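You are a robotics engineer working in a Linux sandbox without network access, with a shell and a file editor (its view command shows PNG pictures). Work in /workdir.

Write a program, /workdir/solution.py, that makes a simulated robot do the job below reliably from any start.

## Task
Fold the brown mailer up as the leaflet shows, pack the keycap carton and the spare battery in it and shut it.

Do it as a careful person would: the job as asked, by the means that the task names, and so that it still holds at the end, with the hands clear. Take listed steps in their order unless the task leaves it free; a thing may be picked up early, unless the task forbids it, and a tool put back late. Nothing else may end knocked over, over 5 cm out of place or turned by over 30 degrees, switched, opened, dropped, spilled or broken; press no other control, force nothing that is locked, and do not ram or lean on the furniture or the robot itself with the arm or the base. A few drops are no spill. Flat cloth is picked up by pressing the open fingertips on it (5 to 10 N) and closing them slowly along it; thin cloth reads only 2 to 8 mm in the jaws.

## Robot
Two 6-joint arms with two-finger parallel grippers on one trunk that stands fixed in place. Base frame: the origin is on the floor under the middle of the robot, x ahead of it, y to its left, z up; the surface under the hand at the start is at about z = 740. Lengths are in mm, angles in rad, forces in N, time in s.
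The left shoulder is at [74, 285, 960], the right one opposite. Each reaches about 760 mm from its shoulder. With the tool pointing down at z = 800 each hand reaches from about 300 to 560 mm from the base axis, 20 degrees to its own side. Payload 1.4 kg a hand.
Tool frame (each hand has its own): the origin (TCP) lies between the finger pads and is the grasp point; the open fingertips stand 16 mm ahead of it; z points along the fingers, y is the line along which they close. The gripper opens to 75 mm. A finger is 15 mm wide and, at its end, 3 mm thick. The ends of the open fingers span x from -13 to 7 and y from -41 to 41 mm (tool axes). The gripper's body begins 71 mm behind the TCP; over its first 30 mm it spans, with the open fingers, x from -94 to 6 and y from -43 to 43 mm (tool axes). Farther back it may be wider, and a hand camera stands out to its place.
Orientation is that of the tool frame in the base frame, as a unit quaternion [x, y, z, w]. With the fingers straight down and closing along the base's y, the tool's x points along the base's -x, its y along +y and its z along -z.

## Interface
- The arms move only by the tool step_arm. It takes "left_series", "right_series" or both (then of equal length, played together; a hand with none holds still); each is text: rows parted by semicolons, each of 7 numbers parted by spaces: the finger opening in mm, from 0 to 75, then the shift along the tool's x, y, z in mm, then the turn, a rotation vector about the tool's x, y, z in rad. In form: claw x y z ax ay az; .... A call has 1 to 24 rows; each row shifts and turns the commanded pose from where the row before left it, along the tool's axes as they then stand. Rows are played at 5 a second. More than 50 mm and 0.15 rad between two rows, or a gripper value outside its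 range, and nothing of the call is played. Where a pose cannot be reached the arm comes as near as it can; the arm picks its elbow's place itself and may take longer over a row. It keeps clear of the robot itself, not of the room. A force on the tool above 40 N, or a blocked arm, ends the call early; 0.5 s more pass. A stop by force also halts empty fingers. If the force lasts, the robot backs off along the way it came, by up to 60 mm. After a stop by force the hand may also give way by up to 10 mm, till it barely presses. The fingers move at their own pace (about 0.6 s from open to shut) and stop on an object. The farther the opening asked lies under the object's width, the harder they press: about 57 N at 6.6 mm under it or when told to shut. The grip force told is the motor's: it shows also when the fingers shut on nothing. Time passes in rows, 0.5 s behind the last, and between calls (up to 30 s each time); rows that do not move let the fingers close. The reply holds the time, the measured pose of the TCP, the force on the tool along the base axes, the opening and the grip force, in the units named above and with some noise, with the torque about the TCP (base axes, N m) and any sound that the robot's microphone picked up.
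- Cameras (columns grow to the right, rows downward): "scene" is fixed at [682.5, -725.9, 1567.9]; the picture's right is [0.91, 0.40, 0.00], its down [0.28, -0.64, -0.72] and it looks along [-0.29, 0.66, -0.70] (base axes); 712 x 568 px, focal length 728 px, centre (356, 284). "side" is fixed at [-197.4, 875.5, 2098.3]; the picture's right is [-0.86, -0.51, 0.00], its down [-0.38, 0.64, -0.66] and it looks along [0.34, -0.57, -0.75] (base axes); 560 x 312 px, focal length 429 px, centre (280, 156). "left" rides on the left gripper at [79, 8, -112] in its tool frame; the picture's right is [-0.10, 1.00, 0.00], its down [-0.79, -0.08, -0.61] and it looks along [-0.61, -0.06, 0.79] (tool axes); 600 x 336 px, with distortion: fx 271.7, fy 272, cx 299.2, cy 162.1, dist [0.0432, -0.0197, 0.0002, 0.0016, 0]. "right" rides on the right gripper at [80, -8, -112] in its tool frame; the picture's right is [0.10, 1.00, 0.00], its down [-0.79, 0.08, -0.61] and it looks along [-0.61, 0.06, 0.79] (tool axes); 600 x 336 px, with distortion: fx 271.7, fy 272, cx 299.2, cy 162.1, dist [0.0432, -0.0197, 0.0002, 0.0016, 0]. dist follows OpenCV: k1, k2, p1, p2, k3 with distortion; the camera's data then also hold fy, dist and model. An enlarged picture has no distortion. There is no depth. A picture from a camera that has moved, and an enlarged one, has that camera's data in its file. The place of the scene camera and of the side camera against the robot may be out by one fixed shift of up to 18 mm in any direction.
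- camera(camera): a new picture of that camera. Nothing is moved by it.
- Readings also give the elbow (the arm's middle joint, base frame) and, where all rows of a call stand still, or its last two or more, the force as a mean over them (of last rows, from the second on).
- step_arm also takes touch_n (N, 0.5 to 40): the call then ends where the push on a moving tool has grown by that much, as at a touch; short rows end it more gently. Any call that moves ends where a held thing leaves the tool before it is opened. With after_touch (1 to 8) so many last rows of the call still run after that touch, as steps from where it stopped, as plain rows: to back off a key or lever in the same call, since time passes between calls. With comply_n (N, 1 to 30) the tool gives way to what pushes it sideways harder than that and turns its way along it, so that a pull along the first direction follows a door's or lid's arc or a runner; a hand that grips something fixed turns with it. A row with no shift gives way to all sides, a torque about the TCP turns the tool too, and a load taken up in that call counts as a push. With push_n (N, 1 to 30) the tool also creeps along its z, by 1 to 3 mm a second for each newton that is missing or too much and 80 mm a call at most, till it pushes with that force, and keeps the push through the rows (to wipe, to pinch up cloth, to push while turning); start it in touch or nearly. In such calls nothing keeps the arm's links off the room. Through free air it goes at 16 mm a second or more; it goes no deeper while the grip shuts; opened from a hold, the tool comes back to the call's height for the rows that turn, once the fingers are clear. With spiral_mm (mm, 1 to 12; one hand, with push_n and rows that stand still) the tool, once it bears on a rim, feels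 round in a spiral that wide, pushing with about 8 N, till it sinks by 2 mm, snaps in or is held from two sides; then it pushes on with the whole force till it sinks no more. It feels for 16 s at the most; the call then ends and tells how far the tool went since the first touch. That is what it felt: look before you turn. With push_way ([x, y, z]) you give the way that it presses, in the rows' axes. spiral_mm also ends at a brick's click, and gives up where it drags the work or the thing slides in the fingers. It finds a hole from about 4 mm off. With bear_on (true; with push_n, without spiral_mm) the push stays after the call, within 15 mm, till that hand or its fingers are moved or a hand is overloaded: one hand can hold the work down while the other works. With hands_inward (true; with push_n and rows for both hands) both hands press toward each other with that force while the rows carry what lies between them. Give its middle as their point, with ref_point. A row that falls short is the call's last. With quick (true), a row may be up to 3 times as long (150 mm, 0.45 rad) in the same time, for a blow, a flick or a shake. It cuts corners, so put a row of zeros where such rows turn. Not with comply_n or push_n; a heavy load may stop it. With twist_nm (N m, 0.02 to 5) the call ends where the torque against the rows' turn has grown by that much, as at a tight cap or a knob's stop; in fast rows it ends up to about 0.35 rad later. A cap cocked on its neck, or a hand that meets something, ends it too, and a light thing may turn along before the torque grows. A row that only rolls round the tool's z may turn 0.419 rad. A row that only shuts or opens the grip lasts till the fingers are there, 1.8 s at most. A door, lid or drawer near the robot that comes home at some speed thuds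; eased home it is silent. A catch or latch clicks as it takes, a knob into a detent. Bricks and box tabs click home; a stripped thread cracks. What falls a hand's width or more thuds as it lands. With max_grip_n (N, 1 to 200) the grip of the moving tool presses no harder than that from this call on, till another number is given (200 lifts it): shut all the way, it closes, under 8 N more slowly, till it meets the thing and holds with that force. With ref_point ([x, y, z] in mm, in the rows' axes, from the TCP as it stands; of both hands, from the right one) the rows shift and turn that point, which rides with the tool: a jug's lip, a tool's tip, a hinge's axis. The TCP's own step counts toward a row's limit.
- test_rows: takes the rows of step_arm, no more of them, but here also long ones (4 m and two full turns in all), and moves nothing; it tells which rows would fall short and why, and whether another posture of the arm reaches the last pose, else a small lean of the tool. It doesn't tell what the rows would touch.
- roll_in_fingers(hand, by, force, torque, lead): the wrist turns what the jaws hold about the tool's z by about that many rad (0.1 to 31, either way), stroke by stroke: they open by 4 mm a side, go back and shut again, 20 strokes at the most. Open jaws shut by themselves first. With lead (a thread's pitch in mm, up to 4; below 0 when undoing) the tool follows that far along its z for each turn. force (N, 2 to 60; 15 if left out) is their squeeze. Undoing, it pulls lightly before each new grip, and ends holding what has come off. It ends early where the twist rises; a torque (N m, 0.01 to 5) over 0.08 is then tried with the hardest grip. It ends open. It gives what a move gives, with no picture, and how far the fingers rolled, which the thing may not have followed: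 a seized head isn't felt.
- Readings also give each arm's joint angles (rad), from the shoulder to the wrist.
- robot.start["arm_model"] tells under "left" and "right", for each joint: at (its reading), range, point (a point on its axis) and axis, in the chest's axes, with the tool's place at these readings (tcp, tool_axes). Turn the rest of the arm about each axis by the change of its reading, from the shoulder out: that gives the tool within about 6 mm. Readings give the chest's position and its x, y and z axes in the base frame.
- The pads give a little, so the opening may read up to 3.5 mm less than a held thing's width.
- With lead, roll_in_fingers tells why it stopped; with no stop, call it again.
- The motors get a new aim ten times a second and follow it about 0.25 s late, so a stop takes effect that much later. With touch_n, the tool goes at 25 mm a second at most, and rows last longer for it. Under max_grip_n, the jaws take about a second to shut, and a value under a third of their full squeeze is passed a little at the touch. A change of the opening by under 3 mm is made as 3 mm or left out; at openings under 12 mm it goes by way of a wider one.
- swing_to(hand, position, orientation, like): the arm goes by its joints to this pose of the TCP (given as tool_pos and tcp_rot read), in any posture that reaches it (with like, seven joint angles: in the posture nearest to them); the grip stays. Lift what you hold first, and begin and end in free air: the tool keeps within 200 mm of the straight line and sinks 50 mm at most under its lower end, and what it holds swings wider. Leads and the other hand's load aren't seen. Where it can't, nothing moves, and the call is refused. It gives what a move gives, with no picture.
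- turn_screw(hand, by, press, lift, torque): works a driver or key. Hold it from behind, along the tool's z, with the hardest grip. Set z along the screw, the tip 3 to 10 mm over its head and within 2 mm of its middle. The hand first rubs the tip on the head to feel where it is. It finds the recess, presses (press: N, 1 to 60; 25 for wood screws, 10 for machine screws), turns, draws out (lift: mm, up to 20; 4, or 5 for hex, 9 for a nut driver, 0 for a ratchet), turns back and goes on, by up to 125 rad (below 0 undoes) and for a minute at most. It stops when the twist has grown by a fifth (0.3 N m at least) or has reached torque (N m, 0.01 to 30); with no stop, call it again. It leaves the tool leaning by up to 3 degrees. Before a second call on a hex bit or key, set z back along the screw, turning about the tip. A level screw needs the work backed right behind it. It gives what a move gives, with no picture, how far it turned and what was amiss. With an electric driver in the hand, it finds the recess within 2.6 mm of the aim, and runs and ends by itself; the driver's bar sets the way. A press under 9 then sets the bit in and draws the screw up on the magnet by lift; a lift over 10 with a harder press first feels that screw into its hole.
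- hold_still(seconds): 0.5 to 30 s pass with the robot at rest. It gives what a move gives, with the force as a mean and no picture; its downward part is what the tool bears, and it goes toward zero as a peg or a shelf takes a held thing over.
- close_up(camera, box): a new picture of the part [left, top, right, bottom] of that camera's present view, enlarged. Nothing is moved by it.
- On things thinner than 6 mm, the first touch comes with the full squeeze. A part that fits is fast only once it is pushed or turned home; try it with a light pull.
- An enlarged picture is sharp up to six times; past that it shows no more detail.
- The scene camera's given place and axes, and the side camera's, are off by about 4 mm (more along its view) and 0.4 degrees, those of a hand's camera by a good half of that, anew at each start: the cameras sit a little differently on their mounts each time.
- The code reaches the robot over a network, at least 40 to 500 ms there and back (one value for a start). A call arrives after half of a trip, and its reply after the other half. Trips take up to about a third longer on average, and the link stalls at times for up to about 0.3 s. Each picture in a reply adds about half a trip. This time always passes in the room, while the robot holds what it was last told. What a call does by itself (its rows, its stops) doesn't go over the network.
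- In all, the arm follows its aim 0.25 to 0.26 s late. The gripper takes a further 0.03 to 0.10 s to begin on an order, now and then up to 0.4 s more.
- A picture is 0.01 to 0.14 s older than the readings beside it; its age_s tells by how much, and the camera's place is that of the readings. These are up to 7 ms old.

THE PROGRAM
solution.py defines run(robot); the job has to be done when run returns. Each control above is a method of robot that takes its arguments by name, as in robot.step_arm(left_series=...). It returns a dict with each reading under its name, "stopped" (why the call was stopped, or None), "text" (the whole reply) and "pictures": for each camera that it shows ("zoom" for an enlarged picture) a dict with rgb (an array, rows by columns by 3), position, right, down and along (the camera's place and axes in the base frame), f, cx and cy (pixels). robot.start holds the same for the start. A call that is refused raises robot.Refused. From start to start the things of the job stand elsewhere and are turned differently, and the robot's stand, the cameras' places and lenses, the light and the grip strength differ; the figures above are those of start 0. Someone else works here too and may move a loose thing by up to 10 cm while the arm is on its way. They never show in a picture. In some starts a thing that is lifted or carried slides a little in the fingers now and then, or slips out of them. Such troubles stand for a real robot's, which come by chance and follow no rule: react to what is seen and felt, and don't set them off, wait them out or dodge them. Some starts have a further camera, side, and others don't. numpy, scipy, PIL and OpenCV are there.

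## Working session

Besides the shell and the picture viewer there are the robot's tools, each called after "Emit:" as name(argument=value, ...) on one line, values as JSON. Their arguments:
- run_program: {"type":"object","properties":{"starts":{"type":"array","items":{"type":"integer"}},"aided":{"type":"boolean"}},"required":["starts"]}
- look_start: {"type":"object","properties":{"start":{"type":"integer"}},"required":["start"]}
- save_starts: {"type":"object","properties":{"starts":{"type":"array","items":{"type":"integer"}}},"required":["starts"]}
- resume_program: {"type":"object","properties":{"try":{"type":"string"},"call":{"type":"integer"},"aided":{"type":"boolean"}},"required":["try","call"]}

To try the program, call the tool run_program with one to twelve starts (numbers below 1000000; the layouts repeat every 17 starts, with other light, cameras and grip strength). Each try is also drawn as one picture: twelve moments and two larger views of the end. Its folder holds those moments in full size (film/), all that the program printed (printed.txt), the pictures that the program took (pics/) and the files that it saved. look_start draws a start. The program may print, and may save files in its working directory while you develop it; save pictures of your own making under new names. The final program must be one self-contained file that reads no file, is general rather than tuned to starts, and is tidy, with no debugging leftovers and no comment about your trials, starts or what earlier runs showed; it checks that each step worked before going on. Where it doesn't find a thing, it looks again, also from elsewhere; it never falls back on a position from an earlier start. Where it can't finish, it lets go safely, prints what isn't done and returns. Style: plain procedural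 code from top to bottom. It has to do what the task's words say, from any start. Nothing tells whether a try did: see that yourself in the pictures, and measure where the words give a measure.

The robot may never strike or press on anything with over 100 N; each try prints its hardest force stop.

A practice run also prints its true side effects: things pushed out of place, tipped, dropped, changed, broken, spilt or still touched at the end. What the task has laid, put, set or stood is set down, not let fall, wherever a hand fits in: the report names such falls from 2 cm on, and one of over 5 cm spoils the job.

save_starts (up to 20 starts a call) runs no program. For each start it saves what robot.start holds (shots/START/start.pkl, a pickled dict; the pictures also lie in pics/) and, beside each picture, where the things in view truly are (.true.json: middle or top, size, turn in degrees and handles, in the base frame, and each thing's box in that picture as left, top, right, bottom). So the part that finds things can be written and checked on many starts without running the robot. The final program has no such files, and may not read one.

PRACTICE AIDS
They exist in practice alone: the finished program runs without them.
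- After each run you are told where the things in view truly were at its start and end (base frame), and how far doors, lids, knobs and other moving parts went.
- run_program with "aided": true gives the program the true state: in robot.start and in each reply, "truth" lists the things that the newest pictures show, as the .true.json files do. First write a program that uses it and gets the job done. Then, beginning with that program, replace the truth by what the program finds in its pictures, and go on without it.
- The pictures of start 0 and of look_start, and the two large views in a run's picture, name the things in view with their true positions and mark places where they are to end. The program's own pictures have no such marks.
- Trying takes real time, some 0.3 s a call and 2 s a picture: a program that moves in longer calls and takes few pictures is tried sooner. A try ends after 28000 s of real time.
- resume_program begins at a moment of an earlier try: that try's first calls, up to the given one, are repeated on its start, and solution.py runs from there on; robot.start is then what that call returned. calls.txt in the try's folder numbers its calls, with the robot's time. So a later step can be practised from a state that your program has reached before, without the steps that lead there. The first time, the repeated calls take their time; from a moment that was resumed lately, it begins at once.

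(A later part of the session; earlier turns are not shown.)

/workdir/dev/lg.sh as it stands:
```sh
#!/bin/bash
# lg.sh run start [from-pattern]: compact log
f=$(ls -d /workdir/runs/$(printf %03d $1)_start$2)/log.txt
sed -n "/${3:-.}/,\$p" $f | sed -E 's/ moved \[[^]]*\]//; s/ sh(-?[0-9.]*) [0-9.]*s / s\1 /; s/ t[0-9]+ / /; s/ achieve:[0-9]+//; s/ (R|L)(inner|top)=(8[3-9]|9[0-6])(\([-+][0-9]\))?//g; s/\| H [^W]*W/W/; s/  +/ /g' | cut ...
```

Emit:
run_program(starts=[0,2,9,10,11,12], aided=true)

```text
start 0: the program ran to its end; ended at 652 s after 349 calls; force stops 0; side effects: none; picture: runs/085_start0/film.png
truly, at the start (base frame, mm): brown mailer middle [357.0, -96.0, 741.0], turned -88.0 degrees; keycap carton middle [335.0, -398.0, 748.0], turned -5.0 degrees; brown mailer inside top [361.0, -96.0, 743.0], turned -88.0 degrees; spare battery middle [322.0, 237.0, 749.0], turned -27.0 degrees; brown mailer left front ear middle [271.0, 10.0, 741.0], turned to -0.0 degrees (shut 90.0, open 0.0); brown mailer left outer wall middle [354.0, 23.0, 741.0], turned to -0.0 degrees (shut 90.0, open 0.0); brown mailer left wall top middle [353.0, 56.0, 741.0], turned to 0.0 degrees (shut 90.0, open 0.0); brown mailer left inner wall middle [352.0, 90.0, 741.0], turned to 0.0 degrees (shut 90.0, open 0.0); brown mailer front wall middle [273.0, -99.0, 741.0], turned to 0.0 degrees (shut 90.0, open 0.0); brown mailer left back ear middle [437.0, 15.0, 741.0], turned to 0.0 degrees (shut 90.0, open 0.0); brown mailer back wall middle [442.0, -94.0, 741.0], turned to -0.0 degrees (shut 90.0, open 0.0); brown mailer right front ear middle [277.0, -207.0, 741.0], turned to -0.0 degrees (shut 90.0, open 0.0); brown mailer left lid wing middle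 [522.0, 8.0, 741.0], turned to 0.0 degrees (shut 90.0, open 0.0); brown mailer right outer wall middle [360.0, -215.0, 741.0], turned to -0.0 degrees (shut 90.0, open 0.0); brown mailer lid middle [524.0, -92.0, 741.0], turned to -0.0 degrees (shut 90.0, open 0.0); brown mailer right back ear middle [443.0, -203.0, 741.0], turned to 0.0 degrees (shut 90.0, open 0.0)
truly, at the end (base frame, mm): brown mailer middle [360.0, -1.0, 741.0], turned -94.0 degrees; keycap carton middle [360.0, -26.0, 751.0], turned 85.0 degrees; brown mailer inside top [364.0, -1.0, 743.0], turned -94.0 degrees; spare battery middle [362.0, 50.0, 752.0], turned -2.0 degrees; brown mailer left wall top middle [366.0, 84.0, 803.0], turned to 89.1 degrees (shut 90.0, open 0.0); brown mailer right wall top middle [353.0, -86.0, 803.0], turned to 85.8 degrees (shut 90.0, open 0.0); brown mailer left lid wing middle [366.0, 76.0, 778.0], turned to 89.4 degrees (shut 90.0, open 0.0); brown mailer right lid wing middle [355.0, -78.0, 778.0], turned to 89.6 degrees (shut 90.0, open 0.0); brown mailer left outer wall middle [366.0, 88.0, 772.0], turned to 89.5 degrees (shut 90.0, open 0.0); brown mailer left inner wall middle [366.0, 80.0, 773.0], turned to 90.2 degrees (shut 90.0, open 0.0); brown mailer right outer wall middle [353.0, -89.0, 772.0], turned to 89.6 degrees (shut 90.0, open 0.0); brown mailer left front ear middle [335.0, 86.0, 771.0], turned to 89.5 degrees (shut 90.0, open 0.0); brown mailer right inner wall middle [354.0, -82.0, 773.0], turned to 93.5 degrees (shut 90.0, open 0.0); brown mailer right front ear middle [323.0, -83.0, 771.0], turned to 89.5 degrees (shut 90.0, open 0.0); brown mailer left back ear middle [395.0, 82.0, 770.0], turned to 89.5 degrees (shut 90.0, open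 0.0); brown mailer lid middle [360.0, -1.0, 800.0], turned to 91.3 degrees (shut 90.0, open 0.0)
truly, parts that move: brown mailer left front ear turns from 90 (shut) to 0 (open) degrees: -0 at the start, -25.7 to 161.9 on the way, 89.5 at the end; brown mailer left outer wall turns from 90 (shut) to 0 (open) degrees: -0 at the start, -0.1 to 90.5 on the way, 89.5 at the end; brown mailer left wall top turns from 90 (shut) to 0 (open) degrees: 0 at the start, -0.1 to 99.1 on the way, 89.1 at the end; brown mailer left inner wall turns from 90 (shut) to 0 (open) degrees: 0 at the start, 0 to 112 on the way, 90.2 at the end; brown mailer front wall turns from 90 (shut) to 0 (open) degrees: 0 at the start, 0 to 145.7 on the way, 89.2 at the end; brown mailer left back ear turns from 90 (shut) to 0 (open) degrees: 0 at the start, -25.1 to 159.5 on the way, 89.5 at the end; brown mailer back wall turns from 90 (shut) to 0 (open) degrees: -0 at the start, -0 to 145.5 on the way, 91.2 at the end; brown mailer right front ear turns from 90 (shut) to 0 (open) degrees: -0 at the start, -25.7 to 162.8 on the way, 89.5 at the end

start 2: the program ran to its end; ended at 701 s after 395 calls; force stops 0; side effects: none; picture: runs/085_start2/film.png
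truly, at the start (base frame, mm): brown mailer middle [425.0, -9.0, 741.0], turned -160.0 degrees; keycap carton middle [435.0, -382.0, 748.0], turned 26.0 degrees; brown mailer inside top [427.0, -13.0, 743.0], turned -160.0 degrees; spare battery middle [436.0, 187.0, 749.0], turned 63.0 degrees; test card middle [80.0, 540.0, 850.0], turned 3.0 degrees; brown mailer right back ear middle [351.0, -124.0, 741.0], turned to 0.0 degrees (shut 90.0, open 0.0); brown mailer right wall top middle [282.0, -61.0, 741.0], turned to -0.0 degrees (shut 90.0, open 0.0); brown mailer right inner wall middle [250.0, -73.0, 741.0], turned to -0.0 degrees (shut 90.0, open 0.0); brown mailer right lid wing middle [389.0, -201.0, 741.0], turned to 0.0 degrees (shut 90.0, open 0.0); brown mailer right outer wall middle [313.0, -50.0, 741.0], turned to -0.0 degrees (shut 90.0, open 0.0); brown mailer back wall middle [454.0, -89.0, 741.0], turned to -0.0 degrees (shut 90.0, open 0.0); brown mailer lid middle [482.0, -167.0, 741.0], turned to -0.0 degrees (shut 90.0, open 0.0); brown mailer right front ear middle [295.0, 32.0, 741.0], turned to -0.0 degrees (shut 90.0, open 0.0); brown mailer tuck flap middle [509.0, -241.0, 741.0], turned to -0.0 degrees (shut 90.0, open 0.0); brown mailer front wall middle [397.0, 70.0, 741.0], turned to 0.0 degrees (shut 90.0, open 0.0); brown mailer left back ear middle [556.0, -50.0, 741.0], turned to 0.0 degrees (shut 90.0, open 0.0)
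truly, at the end (base frame, mm): brown mailer middle [365.0, 7.0, 741.0], turned -94.0 degrees; keycap carton middle [366.0, -12.0, 751.0], turned 85.0 degrees; brown mailer inside top [369.0, 7.0, 743.0], turned -94.0 degrees; brown mailer left wall top middle [372.0, 92.0, 803.0], turned to 86.9 degrees (shut 90.0, open 0.0); brown mailer right wall top middle [359.0, -78.0, 803.0], turned to 84.9 degrees (shut 90.0, open 0.0); brown mailer left lid wing middle [372.0, 84.0, 778.0], turned to 89.0 degrees (shut 90.0, open 0.0); brown mailer right lid wing middle [360.0, -70.0, 778.0], turned to 90.9 degrees (shut 90.0, open 0.0); brown mailer right outer wall middle [358.0, -81.0, 772.0], turned to 89.6 degrees (shut 90.0, open 0.0); brown mailer left outer wall middle [372.0, 95.0, 772.0], turned to 89.6 degrees (shut 90.0, open 0.0); brown mailer left inner wall middle [371.0, 88.0, 773.0], turned to 92.5 degrees (shut 90.0, open 0.0); brown mailer right inner wall middle [359.0, -74.0, 773.0], turned to 94.4 degrees (shut 90.0, open 0.0); brown mailer left front ear middle [341.0, 94.0, 771.0], turned to 89.5 degrees (shut 90.0, open 0.0); brown mailer right front ear middle [328.0, -76.0, 771.0], turned to 89.5 degrees (shut 90.0, open 0.0); brown mailer right back ear middle [388.0, -80.0, 770.0], turned to 89.5 degrees (shut 90.0, open 0.0); brown mailer left back ear middle [401.0, 89.0, 770.0], turned to 89.5 degrees (shut 90.0, open 0.0); brown mailer lid middle [365.0, 7.0, 800.0], turned to 91.3 degrees (shut 90.0, open 0.0)
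truly, parts that move: brown mailer right back ear turns from 90 (shut) to 0 (open) degrees: 0 at the start, -26.5 to 157.6 on the way, 89.5 at the end; brown mailer right wall top turns from 90 (shut) to 0 (open) degrees: -0 at the start, -0.3 to 94.3 on the way, 84.9 at the end; brown mailer right inner wall turns from 90 (shut) to 0 (open) degrees: -0 at the start, -0 to 107.7 on the way, 94.4 at the end; brown mailer right lid wing turns from 90 (shut) to 0 (open) degrees: 0 at the start, -0.1 to 159.4 on the way, 90.9 at the end; brown mailer right outer wall turns from 90 (shut) to 0 (open) degrees: -0 at the start, -0.1 to 90.6 on the way, 89.6 at the end; brown mailer back wall turns from 90 (shut) to 0 (open) degrees: -0 at the start, -0 to 146 on the way, 91.2 at the end; brown mailer lid turns from 90 (shut) to 0 (open) degrees: -0 at the start, -45.8 to 91.3 on the way, 91.3 at the end; brown mailer right front ear turns from 90 (shut) to 0 (open) degrees: -0 at the start, -22.8 to 164.6 on the way, 89.5 at the end

start 9: the program ran to its end; ended at 672 s after 375 calls; force stops 1, the hardest at 40 N; side effects: none; picture: runs/085_start9/film.png
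truly, at the start (base frame, mm): brown mailer middle [355.0, -53.0, 741.0], turned -68.0 degrees; keycap carton middle [447.0, -461.0, 748.0], turned 133.0 degrees; brown mailer inside top [359.0, -52.0, 743.0], turned -68.0 degrees; spare battery middle [586.0, 277.0, 749.0], turned -61.0 degrees; test card middle [80.0, 540.0, 850.0], turned 3.0 degrees; brown mailer right front ear middle [318.0, -185.0, 741.0], turned to -0.0 degrees (shut 90.0, open 0.0); brown mailer front wall middle [277.0, -84.0, 741.0], turned to 0.0 degrees (shut 90.0, open 0.0); brown mailer right outer wall middle [399.0, -164.0, 741.0], turned to -0.0 degrees (shut 90.0, open 0.0); brown mailer right wall top middle [412.0, -195.0, 741.0], turned to 0.0 degrees (shut 90.0, open 0.0); brown mailer right inner wall middle [424.0, -226.0, 741.0], turned to 0.0 degrees (shut 90.0, open 0.0); brown mailer left front ear middle [238.0, 17.0, 741.0], turned to -0.0 degrees (shut 90.0, open 0.0); brown mailer right back ear middle [473.0, -123.0, 741.0], turned to 0.0 degrees (shut 90.0, open 0.0); brown mailer back wall middle [434.0, -22.0, 741.0], turned to -0.0 degrees (shut 90.0, open 0.0); brown mailer left outer wall middle [311.0, 57.0, 741.0], turned to -0.0 degrees (shut 90.0, open 0.0); brown mailer left inner wall middle [286.0, 120.0, 741.0], turned to 0.0 degrees (shut 90.0, open 0.0); brown mailer left wall top middle [299.0, 89.0, 741.0], turned to 0.0 degrees (shut 90.0, open 0.0)
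truly, at the end (base frame, mm): brown mailer middle [362.0, 4.0, 741.0], turned -93.0 degrees; keycap carton middle [369.0, -16.0, 751.0], turned -95.0 degrees; brown mailer inside top [366.0, 3.0, 743.0], turned -93.0 degrees; spare battery middle [366.0, 54.0, 752.0], turned -2.0 degrees; brown mailer right wall top middle [357.0, -81.0, 803.0], turned to 89.5 degrees (shut 90.0, open 0.0); brown mailer left wall top middle [367.0, 89.0, 803.0], turned to 86.9 degrees (shut 90.0, open 0.0); brown mailer right lid wing middle [359.0, -74.0, 778.0], turned to 89.5 degrees (shut 90.0, open 0.0); brown mailer left lid wing middle [368.0, 81.0, 778.0], turned to 89.0 degrees (shut 90.0, open 0.0); brown mailer right outer wall middle [357.0, -85.0, 772.0], turned to 89.6 degrees (shut 90.0, open 0.0); brown mailer left outer wall middle [368.0, 92.0, 772.0], turned to 89.6 degrees (shut 90.0, open 0.0); brown mailer right inner wall middle [357.0, -78.0, 773.0], turned to 89.8 degrees (shut 90.0, open 0.0); brown mailer left inner wall middle [367.0, 85.0, 773.0], turned to 92.4 degrees (shut 90.0, open 0.0); brown mailer left front ear middle [337.0, 90.0, 771.0], turned to 89.6 degrees (shut 90.0, open 0.0); brown mailer right front ear middle [327.0, -79.0, 771.0], turned to 89.6 degrees (shut 90.0, open 0.0); brown mailer right back ear middle [387.0, -83.0, 770.0], turned to 89.5 degrees (shut 90.0, open 0.0); brown mailer left back ear middle [397.0, 87.0, 770.0], turned to 89.5 degrees (shut 90.0, open 0.0)
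truly, parts that move: brown mailer right front ear turns from 90 (shut) to 0 (open) degrees: -0 at the start, -26.2 to 164.8 on the way, 89.6 at the end; brown mailer front wall turns from 90 (shut) to 0 (open) degrees: 0 at the start, 0 to 145.8 on the way, 89.2 at the end; brown mailer right outer wall turns from 90 (shut) to 0 (open) degrees: -0 at the start, -0.1 to 90.4 on the way, 89.6 at the end; brown mailer right wall top turns from 90 (shut) to 0 (open) degrees: 0 at the start, -0.2 to 96.4 on the way, 89.5 at the end; brown mailer right inner wall turns from 90 (shut) to 0 (open) degrees: 0 at the start, 0 to 110.5 on the way, 89.8 at the end; brown mailer left front ear turns from 90 (shut) to 0 (open) degrees: -0 at the start, -26.2 to 166 on the way, 89.6 at the end; brown mailer right back ear turns from 90 (shut) to 0 (open) degrees: 0 at the start, -28 to 156.6 on the way, 89.5 at the end; brown mailer back wall turns from 90 (shut) to 0 (open) degrees: -0 at the start, -0 to 147.1 on the way, 91.2 at the end

start 10: the program ran to its end; ended at 134 s after 68 calls; force stops 0; side effects: none; picture: runs/085_start10/film.png
truly, at the start (base frame, mm): brown mailer middle [520.0, 129.0, 741.0], turned 13.0 degrees; keycap carton middle [558.0, -89.0, 748.0], turned 154.0 degrees; brown mailer inside top [519.0, 133.0, 743.0], turned 13.0 degrees; spare battery middle [177.0, 440.0, 749.0], turned 56.0 degrees; brown mailer left lid wing middle [384.0, 270.0, 741.0], turned to 0.0 degrees (shut 90.0, open 0.0); brown mailer left back ear middle [395.0, 185.0, 741.0], turned to 0.0 degrees (shut 90.0, open 0.0); brown mailer left inner wall middle [339.0, 87.0, 741.0], turned to 0.0 degrees (shut 90.0, open 0.0); brown mailer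 left wall top middle [371.0, 94.0, 741.0], turned to 0.0 degrees (shut 90.0, open 0.0); brown mailer left outer wall middle [404.0, 102.0, 741.0], turned to -0.0 degrees (shut 90.0, open 0.0); brown mailer lid middle [481.0, 292.0, 741.0], turned to -0.0 degrees (shut 90.0, open 0.0); brown mailer back wall middle [500.0, 212.0, 741.0], turned to -0.0 degrees (shut 90.0, open 0.0); brown mailer tuck flap middle [463.0, 369.0, 741.0], turned to -0.0 degrees (shut 90.0, open 0.0); brown mailer left front ear middle [433.0, 23.0, 741.0], turned to -0.0 degrees (shut 90.0, open 0.0); brown mailer right lid wing middle [578.0, 315.0, 741.0], turned to 0.0 degrees (shut 90.0, open 0.0); brown mailer right back ear middle [606.0, 235.0, 741.0], turned to 0.0 degrees (shut 90.0, open 0.0); brown mailer front wall middle [539.0, 47.0, 741.0], turned to 0.0 degrees (shut 90.0, open 0.0)
truly, at the end (base frame, mm): brown mailer middle [520.0, 129.0, 741.0], turned 13.0 degrees; keycap carton middle [558.0, -92.0, 748.0], turned 154.0 degrees; brown mailer inside top [519.0, 133.0, 743.0], turned 13.0 degrees; spare battery middle [177.0, 440.0, 749.0], turned 56.0 degrees; brown mailer left wall top middle [371.0, 94.0, 741.0], turned to 0.0 degrees (shut 90.0, open 0.0); brown mailer left inner wall middle [339.0, 87.0, 741.0], turned to 0.0 degrees (shut 90.0, open 0.0); brown mailer left outer wall middle [404.0, 102.0, 741.0], turned to -0.0 degrees (shut 90.0, open 0.0); brown mailer left back ear middle [395.0, 185.0, 741.0], turned to 0.0 degrees (shut 90.0, open 0.0); brown mailer left front ear middle [433.0, 23.0, 741.0], turned to -0.0 degrees (shut 90.0, open 0.0); brown mailer left lid wing middle [384.0, 270.0, 741.0], turned to 0.0 degrees (shut 90.0, open 0.0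); brown mailer back wall middle [500.0, 212.0, 741.0], turned to -0.0 degrees (shut 90.0, open 0.0); brown mailer front wall middle [539.0, 47.0, 741.0], turned to 0.0 degrees (shut 90.0, open 0.0); brown mailer lid middle [481.0, 292.0, 741.0], turned to -0.0 degrees (shut 90.0, open 0.0); brown mailer tuck flap middle [463.0, 369.0, 741.0], turned to -0.0 degrees (shut 90.0, open 0.0); brown mailer right back ear middle [606.0, 235.0, 741.0], turned to 0.0 degrees (shut 90.0, open 0.0); brown mailer right outer wall middle [636.0, 157.0, 741.0], turned to -0.0 degrees (shut 90.0, open 0.0)
truly, parts that move: brown mailer left lid wing turns from 90 (shut) to 0 (open) degrees: 0 at the start, 0 to 0 on the way, 0 at the end; brown mailer left back ear turns from 90 (shut) to 0 (open) degrees: 0 at the start, 0 to 0 on the way, 0 at the end; brown mailer left inner wall turns from 90 (shut) to 0 (open) degrees: 0 at the start, 0 to 0 on the way, 0 at the end; brown mailer left wall top turns from 90 (shut) to 0 (open) degrees: 0 at the start, 0 to 0 on the way, 0 at the end; brown mailer left outer wall turns from 90 (shut) to 0 (open) degrees: -0 at the start, -0 to -0 on the way, -0 at the end; brown mailer lid turns from 90 (shut) to 0 (open) degrees: -0 at the start, -0 to -0 on the way, -0 at the end; brown mailer back wall turns from 90 (shut) to 0 (open) degrees: -0 at the start, -0 to -0 on the way, -0 at the end; brown mailer tuck flap turns from 90 (shut) to 0 (open) degrees: -0 at the start, -0 to -0 on the way, -0 at the end

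start 11: the program ran to its end; ended at 720 s after 395 calls; force stops 0; side effects: none; picture: runs/085_start11/film.png
truly, at the start (base frame, mm): brown mailer middle [321.0, -63.0, 741.0], turned -106.0 degrees; keycap carton middle [354.0, -374.0, 748.0], turned 54.0 degrees; brown mailer inside top [325.0, -64.0, 743.0], turned -106.0 degrees; spare battery middle [235.0, 229.0, 749.0], turned -121.0 degrees; brown mailer left front ear middle [270.0, 64.0, 741.0], turned to -0.0 degrees (shut 90.0, open 0.0); brown mailer front wall middle [240.0, -40.0, 741.0], turned to 0.0 degrees (shut 90.0, open 0.0); brown mailer left outer wall middle [353.0, 52.0, 741.0], turned to -0.0 degrees (shut 90.0, open 0.0); brown mailer left wall top middle [362.0, 84.0, 741.0], turned to 0.0 degrees (shut 90.0, open 0.0); brown mailer right wall top middle [280.0, -210.0, 741.0], turned to 0.0 degrees (shut 90.0, open 0.0); brown mailer right inner wall middle [271.0, -242.0, 741.0], turned to 0.0 degrees (shut 90.0, open 0.0); brown mailer right outer wall middle [289.0, -177.0, 741.0], turned to -0.0 degrees (shut 90.0, open 0.0); brown mailer right back ear middle [372.0, -190.0, 741.0], turned to 0.0 degrees (shut 90.0, open 0.0); brown mailer left inner wall middle [371.0, 117.0, 741.0], turned to 0.0 degrees (shut 90.0, open 0.0); brown mailer left back ear middle [431.0, 20.0, 741.0], turned to 0.0 degrees (shut 90.0, open 0.0); brown mailer right lid wing middle [456.0, -204.0, 741.0], turned to 0.0 degrees (shut 90.0, open 0.0); brown mailer back wall middle [403.0, -86.0, 741.0], turned to -0.0 degrees (shut 90.0, open 0.0)
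truly, at the end (base frame, mm): brown mailer middle [394.0, 31.0, 741.0], turned -107.0 degrees; keycap carton middle [390.0, 4.0, 751.0], turned 72.0 degrees; brown mailer inside top [398.0, 30.0, 743.0], turned -107.0 degrees; spare battery middle [408.0, 78.0, 752.0], turned 165.0 degrees; brown mailer left lid wing middle [413.0, 105.0, 815.0], turned to 90.1 degrees (shut 90.0, open 0.0); brown mailer left wall top middle [419.0, 112.0, 803.0], turned to 87.4 degrees (shut 90.0, open 0.0); brown mailer right lid wing middle [368.0, -42.0, 815.0], turned to 89.4 degrees (shut 90.0, open 0.0); brown mailer tuck flap middle [339.0, 48.0, 852.0], turned to 58.5 degrees (shut 90.0, open 0.0); brown mailer right wall top middle [369.0, -51.0, 803.0], turned to 85.6 degrees (shut 90.0, open 0.0); brown mailer lid middle [403.0, 28.0, 833.0], turned to 53.5 degrees (shut 90.0, open 0.0); brown mailer left front ear middle [390.0, 121.0, 770.0], turned to 89.5 degrees (shut 90.0, open 0.0); brown mailer left outer wall middle [420.0, 115.0, 772.0], turned to 89.6 degrees (shut 90.0, open 0.0); brown mailer left inner wall middle [418.0, 109.0, 773.0], turned to 91.9 degrees (shut 90.0, open 0.0); brown mailer right outer wall middle [368.0, -54.0, 772.0], turned to 89.6 degrees (shut 90.0, open 0.0); brown mailer right front ear middle [340.0, -42.0, 770.0], turned to 89.5 degrees (shut 90.0, open 0.0); brown mailer right inner wall middle [370.0, -47.0, 773.0], turned to 93.7 degrees (shut 90.0, open 0.0)
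truly, parts that move: brown mailer left front ear turns from 90 (shut) to 0 (open) degrees: -0 at the start, -26.8 to 165.8 on the way, 89.5 at the end; brown mailer front wall turns from 90 (shut) to 0 (open) degrees: 0 at the start, 0 to 146.1 on the way, 91.3 at the end; brown mailer left outer wall turns from 90 (shut) to 0 (open) degrees: -0 at the start, -0 to 90.4 on the way, 89.6 at the end; brown mailer left wall top turns from 90 (shut) to 0 (open) degrees: 0 at the start, -0.2 to 99 on the way, 87.4 at the end; brown mailer right wall top turns from 90 (shut) to 0 (open) degrees: 0 at the start, -0.2 to 96 on the way, 85.6 at the end; brown mailer right inner wall turns from 90 (shut) to 0 (open) degrees: 0 at the start, 0 to 111.8 on the way, 93.7 at the end; brown mailer right outer wall turns from 90 (shut) to 0 (open) degrees: -0 at the start, -0.1 to 90.5 on the way, 89.6 at the end; brown mailer right back ear turns from 90 (shut) to 0 (open) degrees: 0 at the start, -27 to 161.1 on the way, 89.5 at the end

start 12: the program ran to its end; ended at 719 s after 439 calls; force stops 2, the hardest at 40 N; side effects: none; picture: runs/085_start12/film.png
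truly, at the start (base frame, mm): brown mailer middle [503.0, -194.0, 741.0], turned 7.0 degrees; keycap carton middle [546.0, -409.0, 748.0], turned -132.0 degrees; brown mailer inside top [503.0, -190.0, 743.0], turned 7.0 degrees; spare battery middle [499.0, 344.0, 749.0], turned 18.0 degrees; test card middle [130.0, 590.0, 850.0], turned 3.0 degrees; brown mailer left front ear middle [406.0, -290.0, 741.0], turned to -0.0 degrees (shut 90.0, open 0.0); brown mailer left inner wall middle [319.0, -217.0, 741.0], turned to -0.0 degrees (shut 90.0, open 0.0); brown mailer left wall top middle [352.0, -213.0, 741.0], turned to -0.0 degrees (shut 90.0, open 0.0); brown mailer left outer wall middle [385.0, -209.0, 741.0], turned to -0.0 degrees (shut 90.0, open 0.0); pass stamp middle [0.0, 690.0, 889.0], turned 0.0 degrees
truly, at the end (base frame, mm): brown mailer middle [376.0, -4.0, 741.0], turned -91.0 degrees; keycap carton middle [546.0, -409.0, 748.0], turned -132.0 degrees; brown mailer inside top [380.0, -4.0, 743.0], turned -91.0 degrees; spare battery middle [376.0, 45.0, 752.0], turned 0.0 degrees; brown mailer right wall top middle [375.0, -89.0, 803.0], turned to 90.4 degrees (shut 90.0, open 0.0); brown mailer right lid wing middle [448.0, -105.0, 852.0], turned to 0.9 degrees (shut 90.0, open 0.0); brown mailer left wall top middle [378.0, 81.0, 803.0], turned to 86.0 degrees (shut 90.0, open 0.0); brown mailer left lid wing middle [451.0, 94.0, 852.0], turned to 0.1 degrees (shut 90.0, open 0.0); brown mailer right outer wall middle [375.0, -93.0, 772.0], turned to 89.5 degrees (shut 90.0, open 0.0); brown mailer right front ear middle [344.0, -89.0, 771.0], turned to 89.5 degrees (shut 90.0, open 0.0); brown mailer right inner wall middle [375.0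, -86.0, 772.0], turned to 88.9 degrees (shut 90.0, open 0.0); brown mailer left front ear middle [347.0, 81.0, 771.0], turned to 89.5 degrees (shut 90.0, open 0.0); brown mailer left outer wall middle [378.0, 84.0, 772.0], turned to 89.5 degrees (shut 90.0, open 0.0); brown mailer left inner wall middle [377.0, 77.0, 773.0], turned to 93.3 degrees (shut 90.0, open 0.0); brown mailer right back ear middle [405.0, -90.0, 771.0], turned to 89.5 degrees (shut 90.0, open 0.0); brown mailer left back ear middle [408.0, 80.0, 771.0], turned to 89.5 degrees (shut 90.0, open 0.0)
truly, parts that move: brown mailer left front ear turns from 90 (shut) to 0 (open) degrees: -0 at the start, -27.9 to 164.4 on the way, 89.5 at the end; brown mailer left inner wall turns from 90 (shut) to 0 (open) degrees: -0 at the start, -0.5 to 112.2 on the way, 93.3 at the end; brown mailer left wall top turns from 90 (shut) to 0 (open) degrees: -0 at the start, -0.4 to 98.9 on the way, 86 at the end; brown mailer left outer wall turns from 90 (shut) to 0 (open) degrees: -0 at the start, -0.3 to 90.5 on the way, 89.5 at the end; brown mailer front wall turns from 90 (shut) to 0 (open) degrees: 0 at the start, -2.1 to 147 on the way, 89.3 at the end; brown mailer left back ear turns from 90 (shut) to 0 (open) degrees: 0 at the start, -27.3 to 160.8 on the way, 89.5 at the end; brown mailer back wall turns from 90 (shut) to 0 (open) degrees: -0 at the start, -0 to 146.2 on the way, 89.2 at the end; brown mailer left lid wing turns from 90 (shut) to 0 (open) degrees: 0 at the start, -0.1 to 0.3 on the way, 0.1 at the end
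```

```bash
cd /workdir; wc -l src/*.py; W=170 dev/lg.sh 085 10 | tail -60
```

```text
  377 src/a_base.py
   72 src/b_model.py
  247 src/c_see.py
  163 src/d_look.py
  109 src/e_table.py
  288 src/f_fold.py
  181 src/g_pack.py
  135 src/h_shut.py
  118 src/i_run.py
 1690 totaldev/lg.sh: line 3: printf: 085: invalid octal number
ls: cannot access '/workdir/runs/000_start10': No such file or directory
sed: can't read /log.txt: No such file or directory
```

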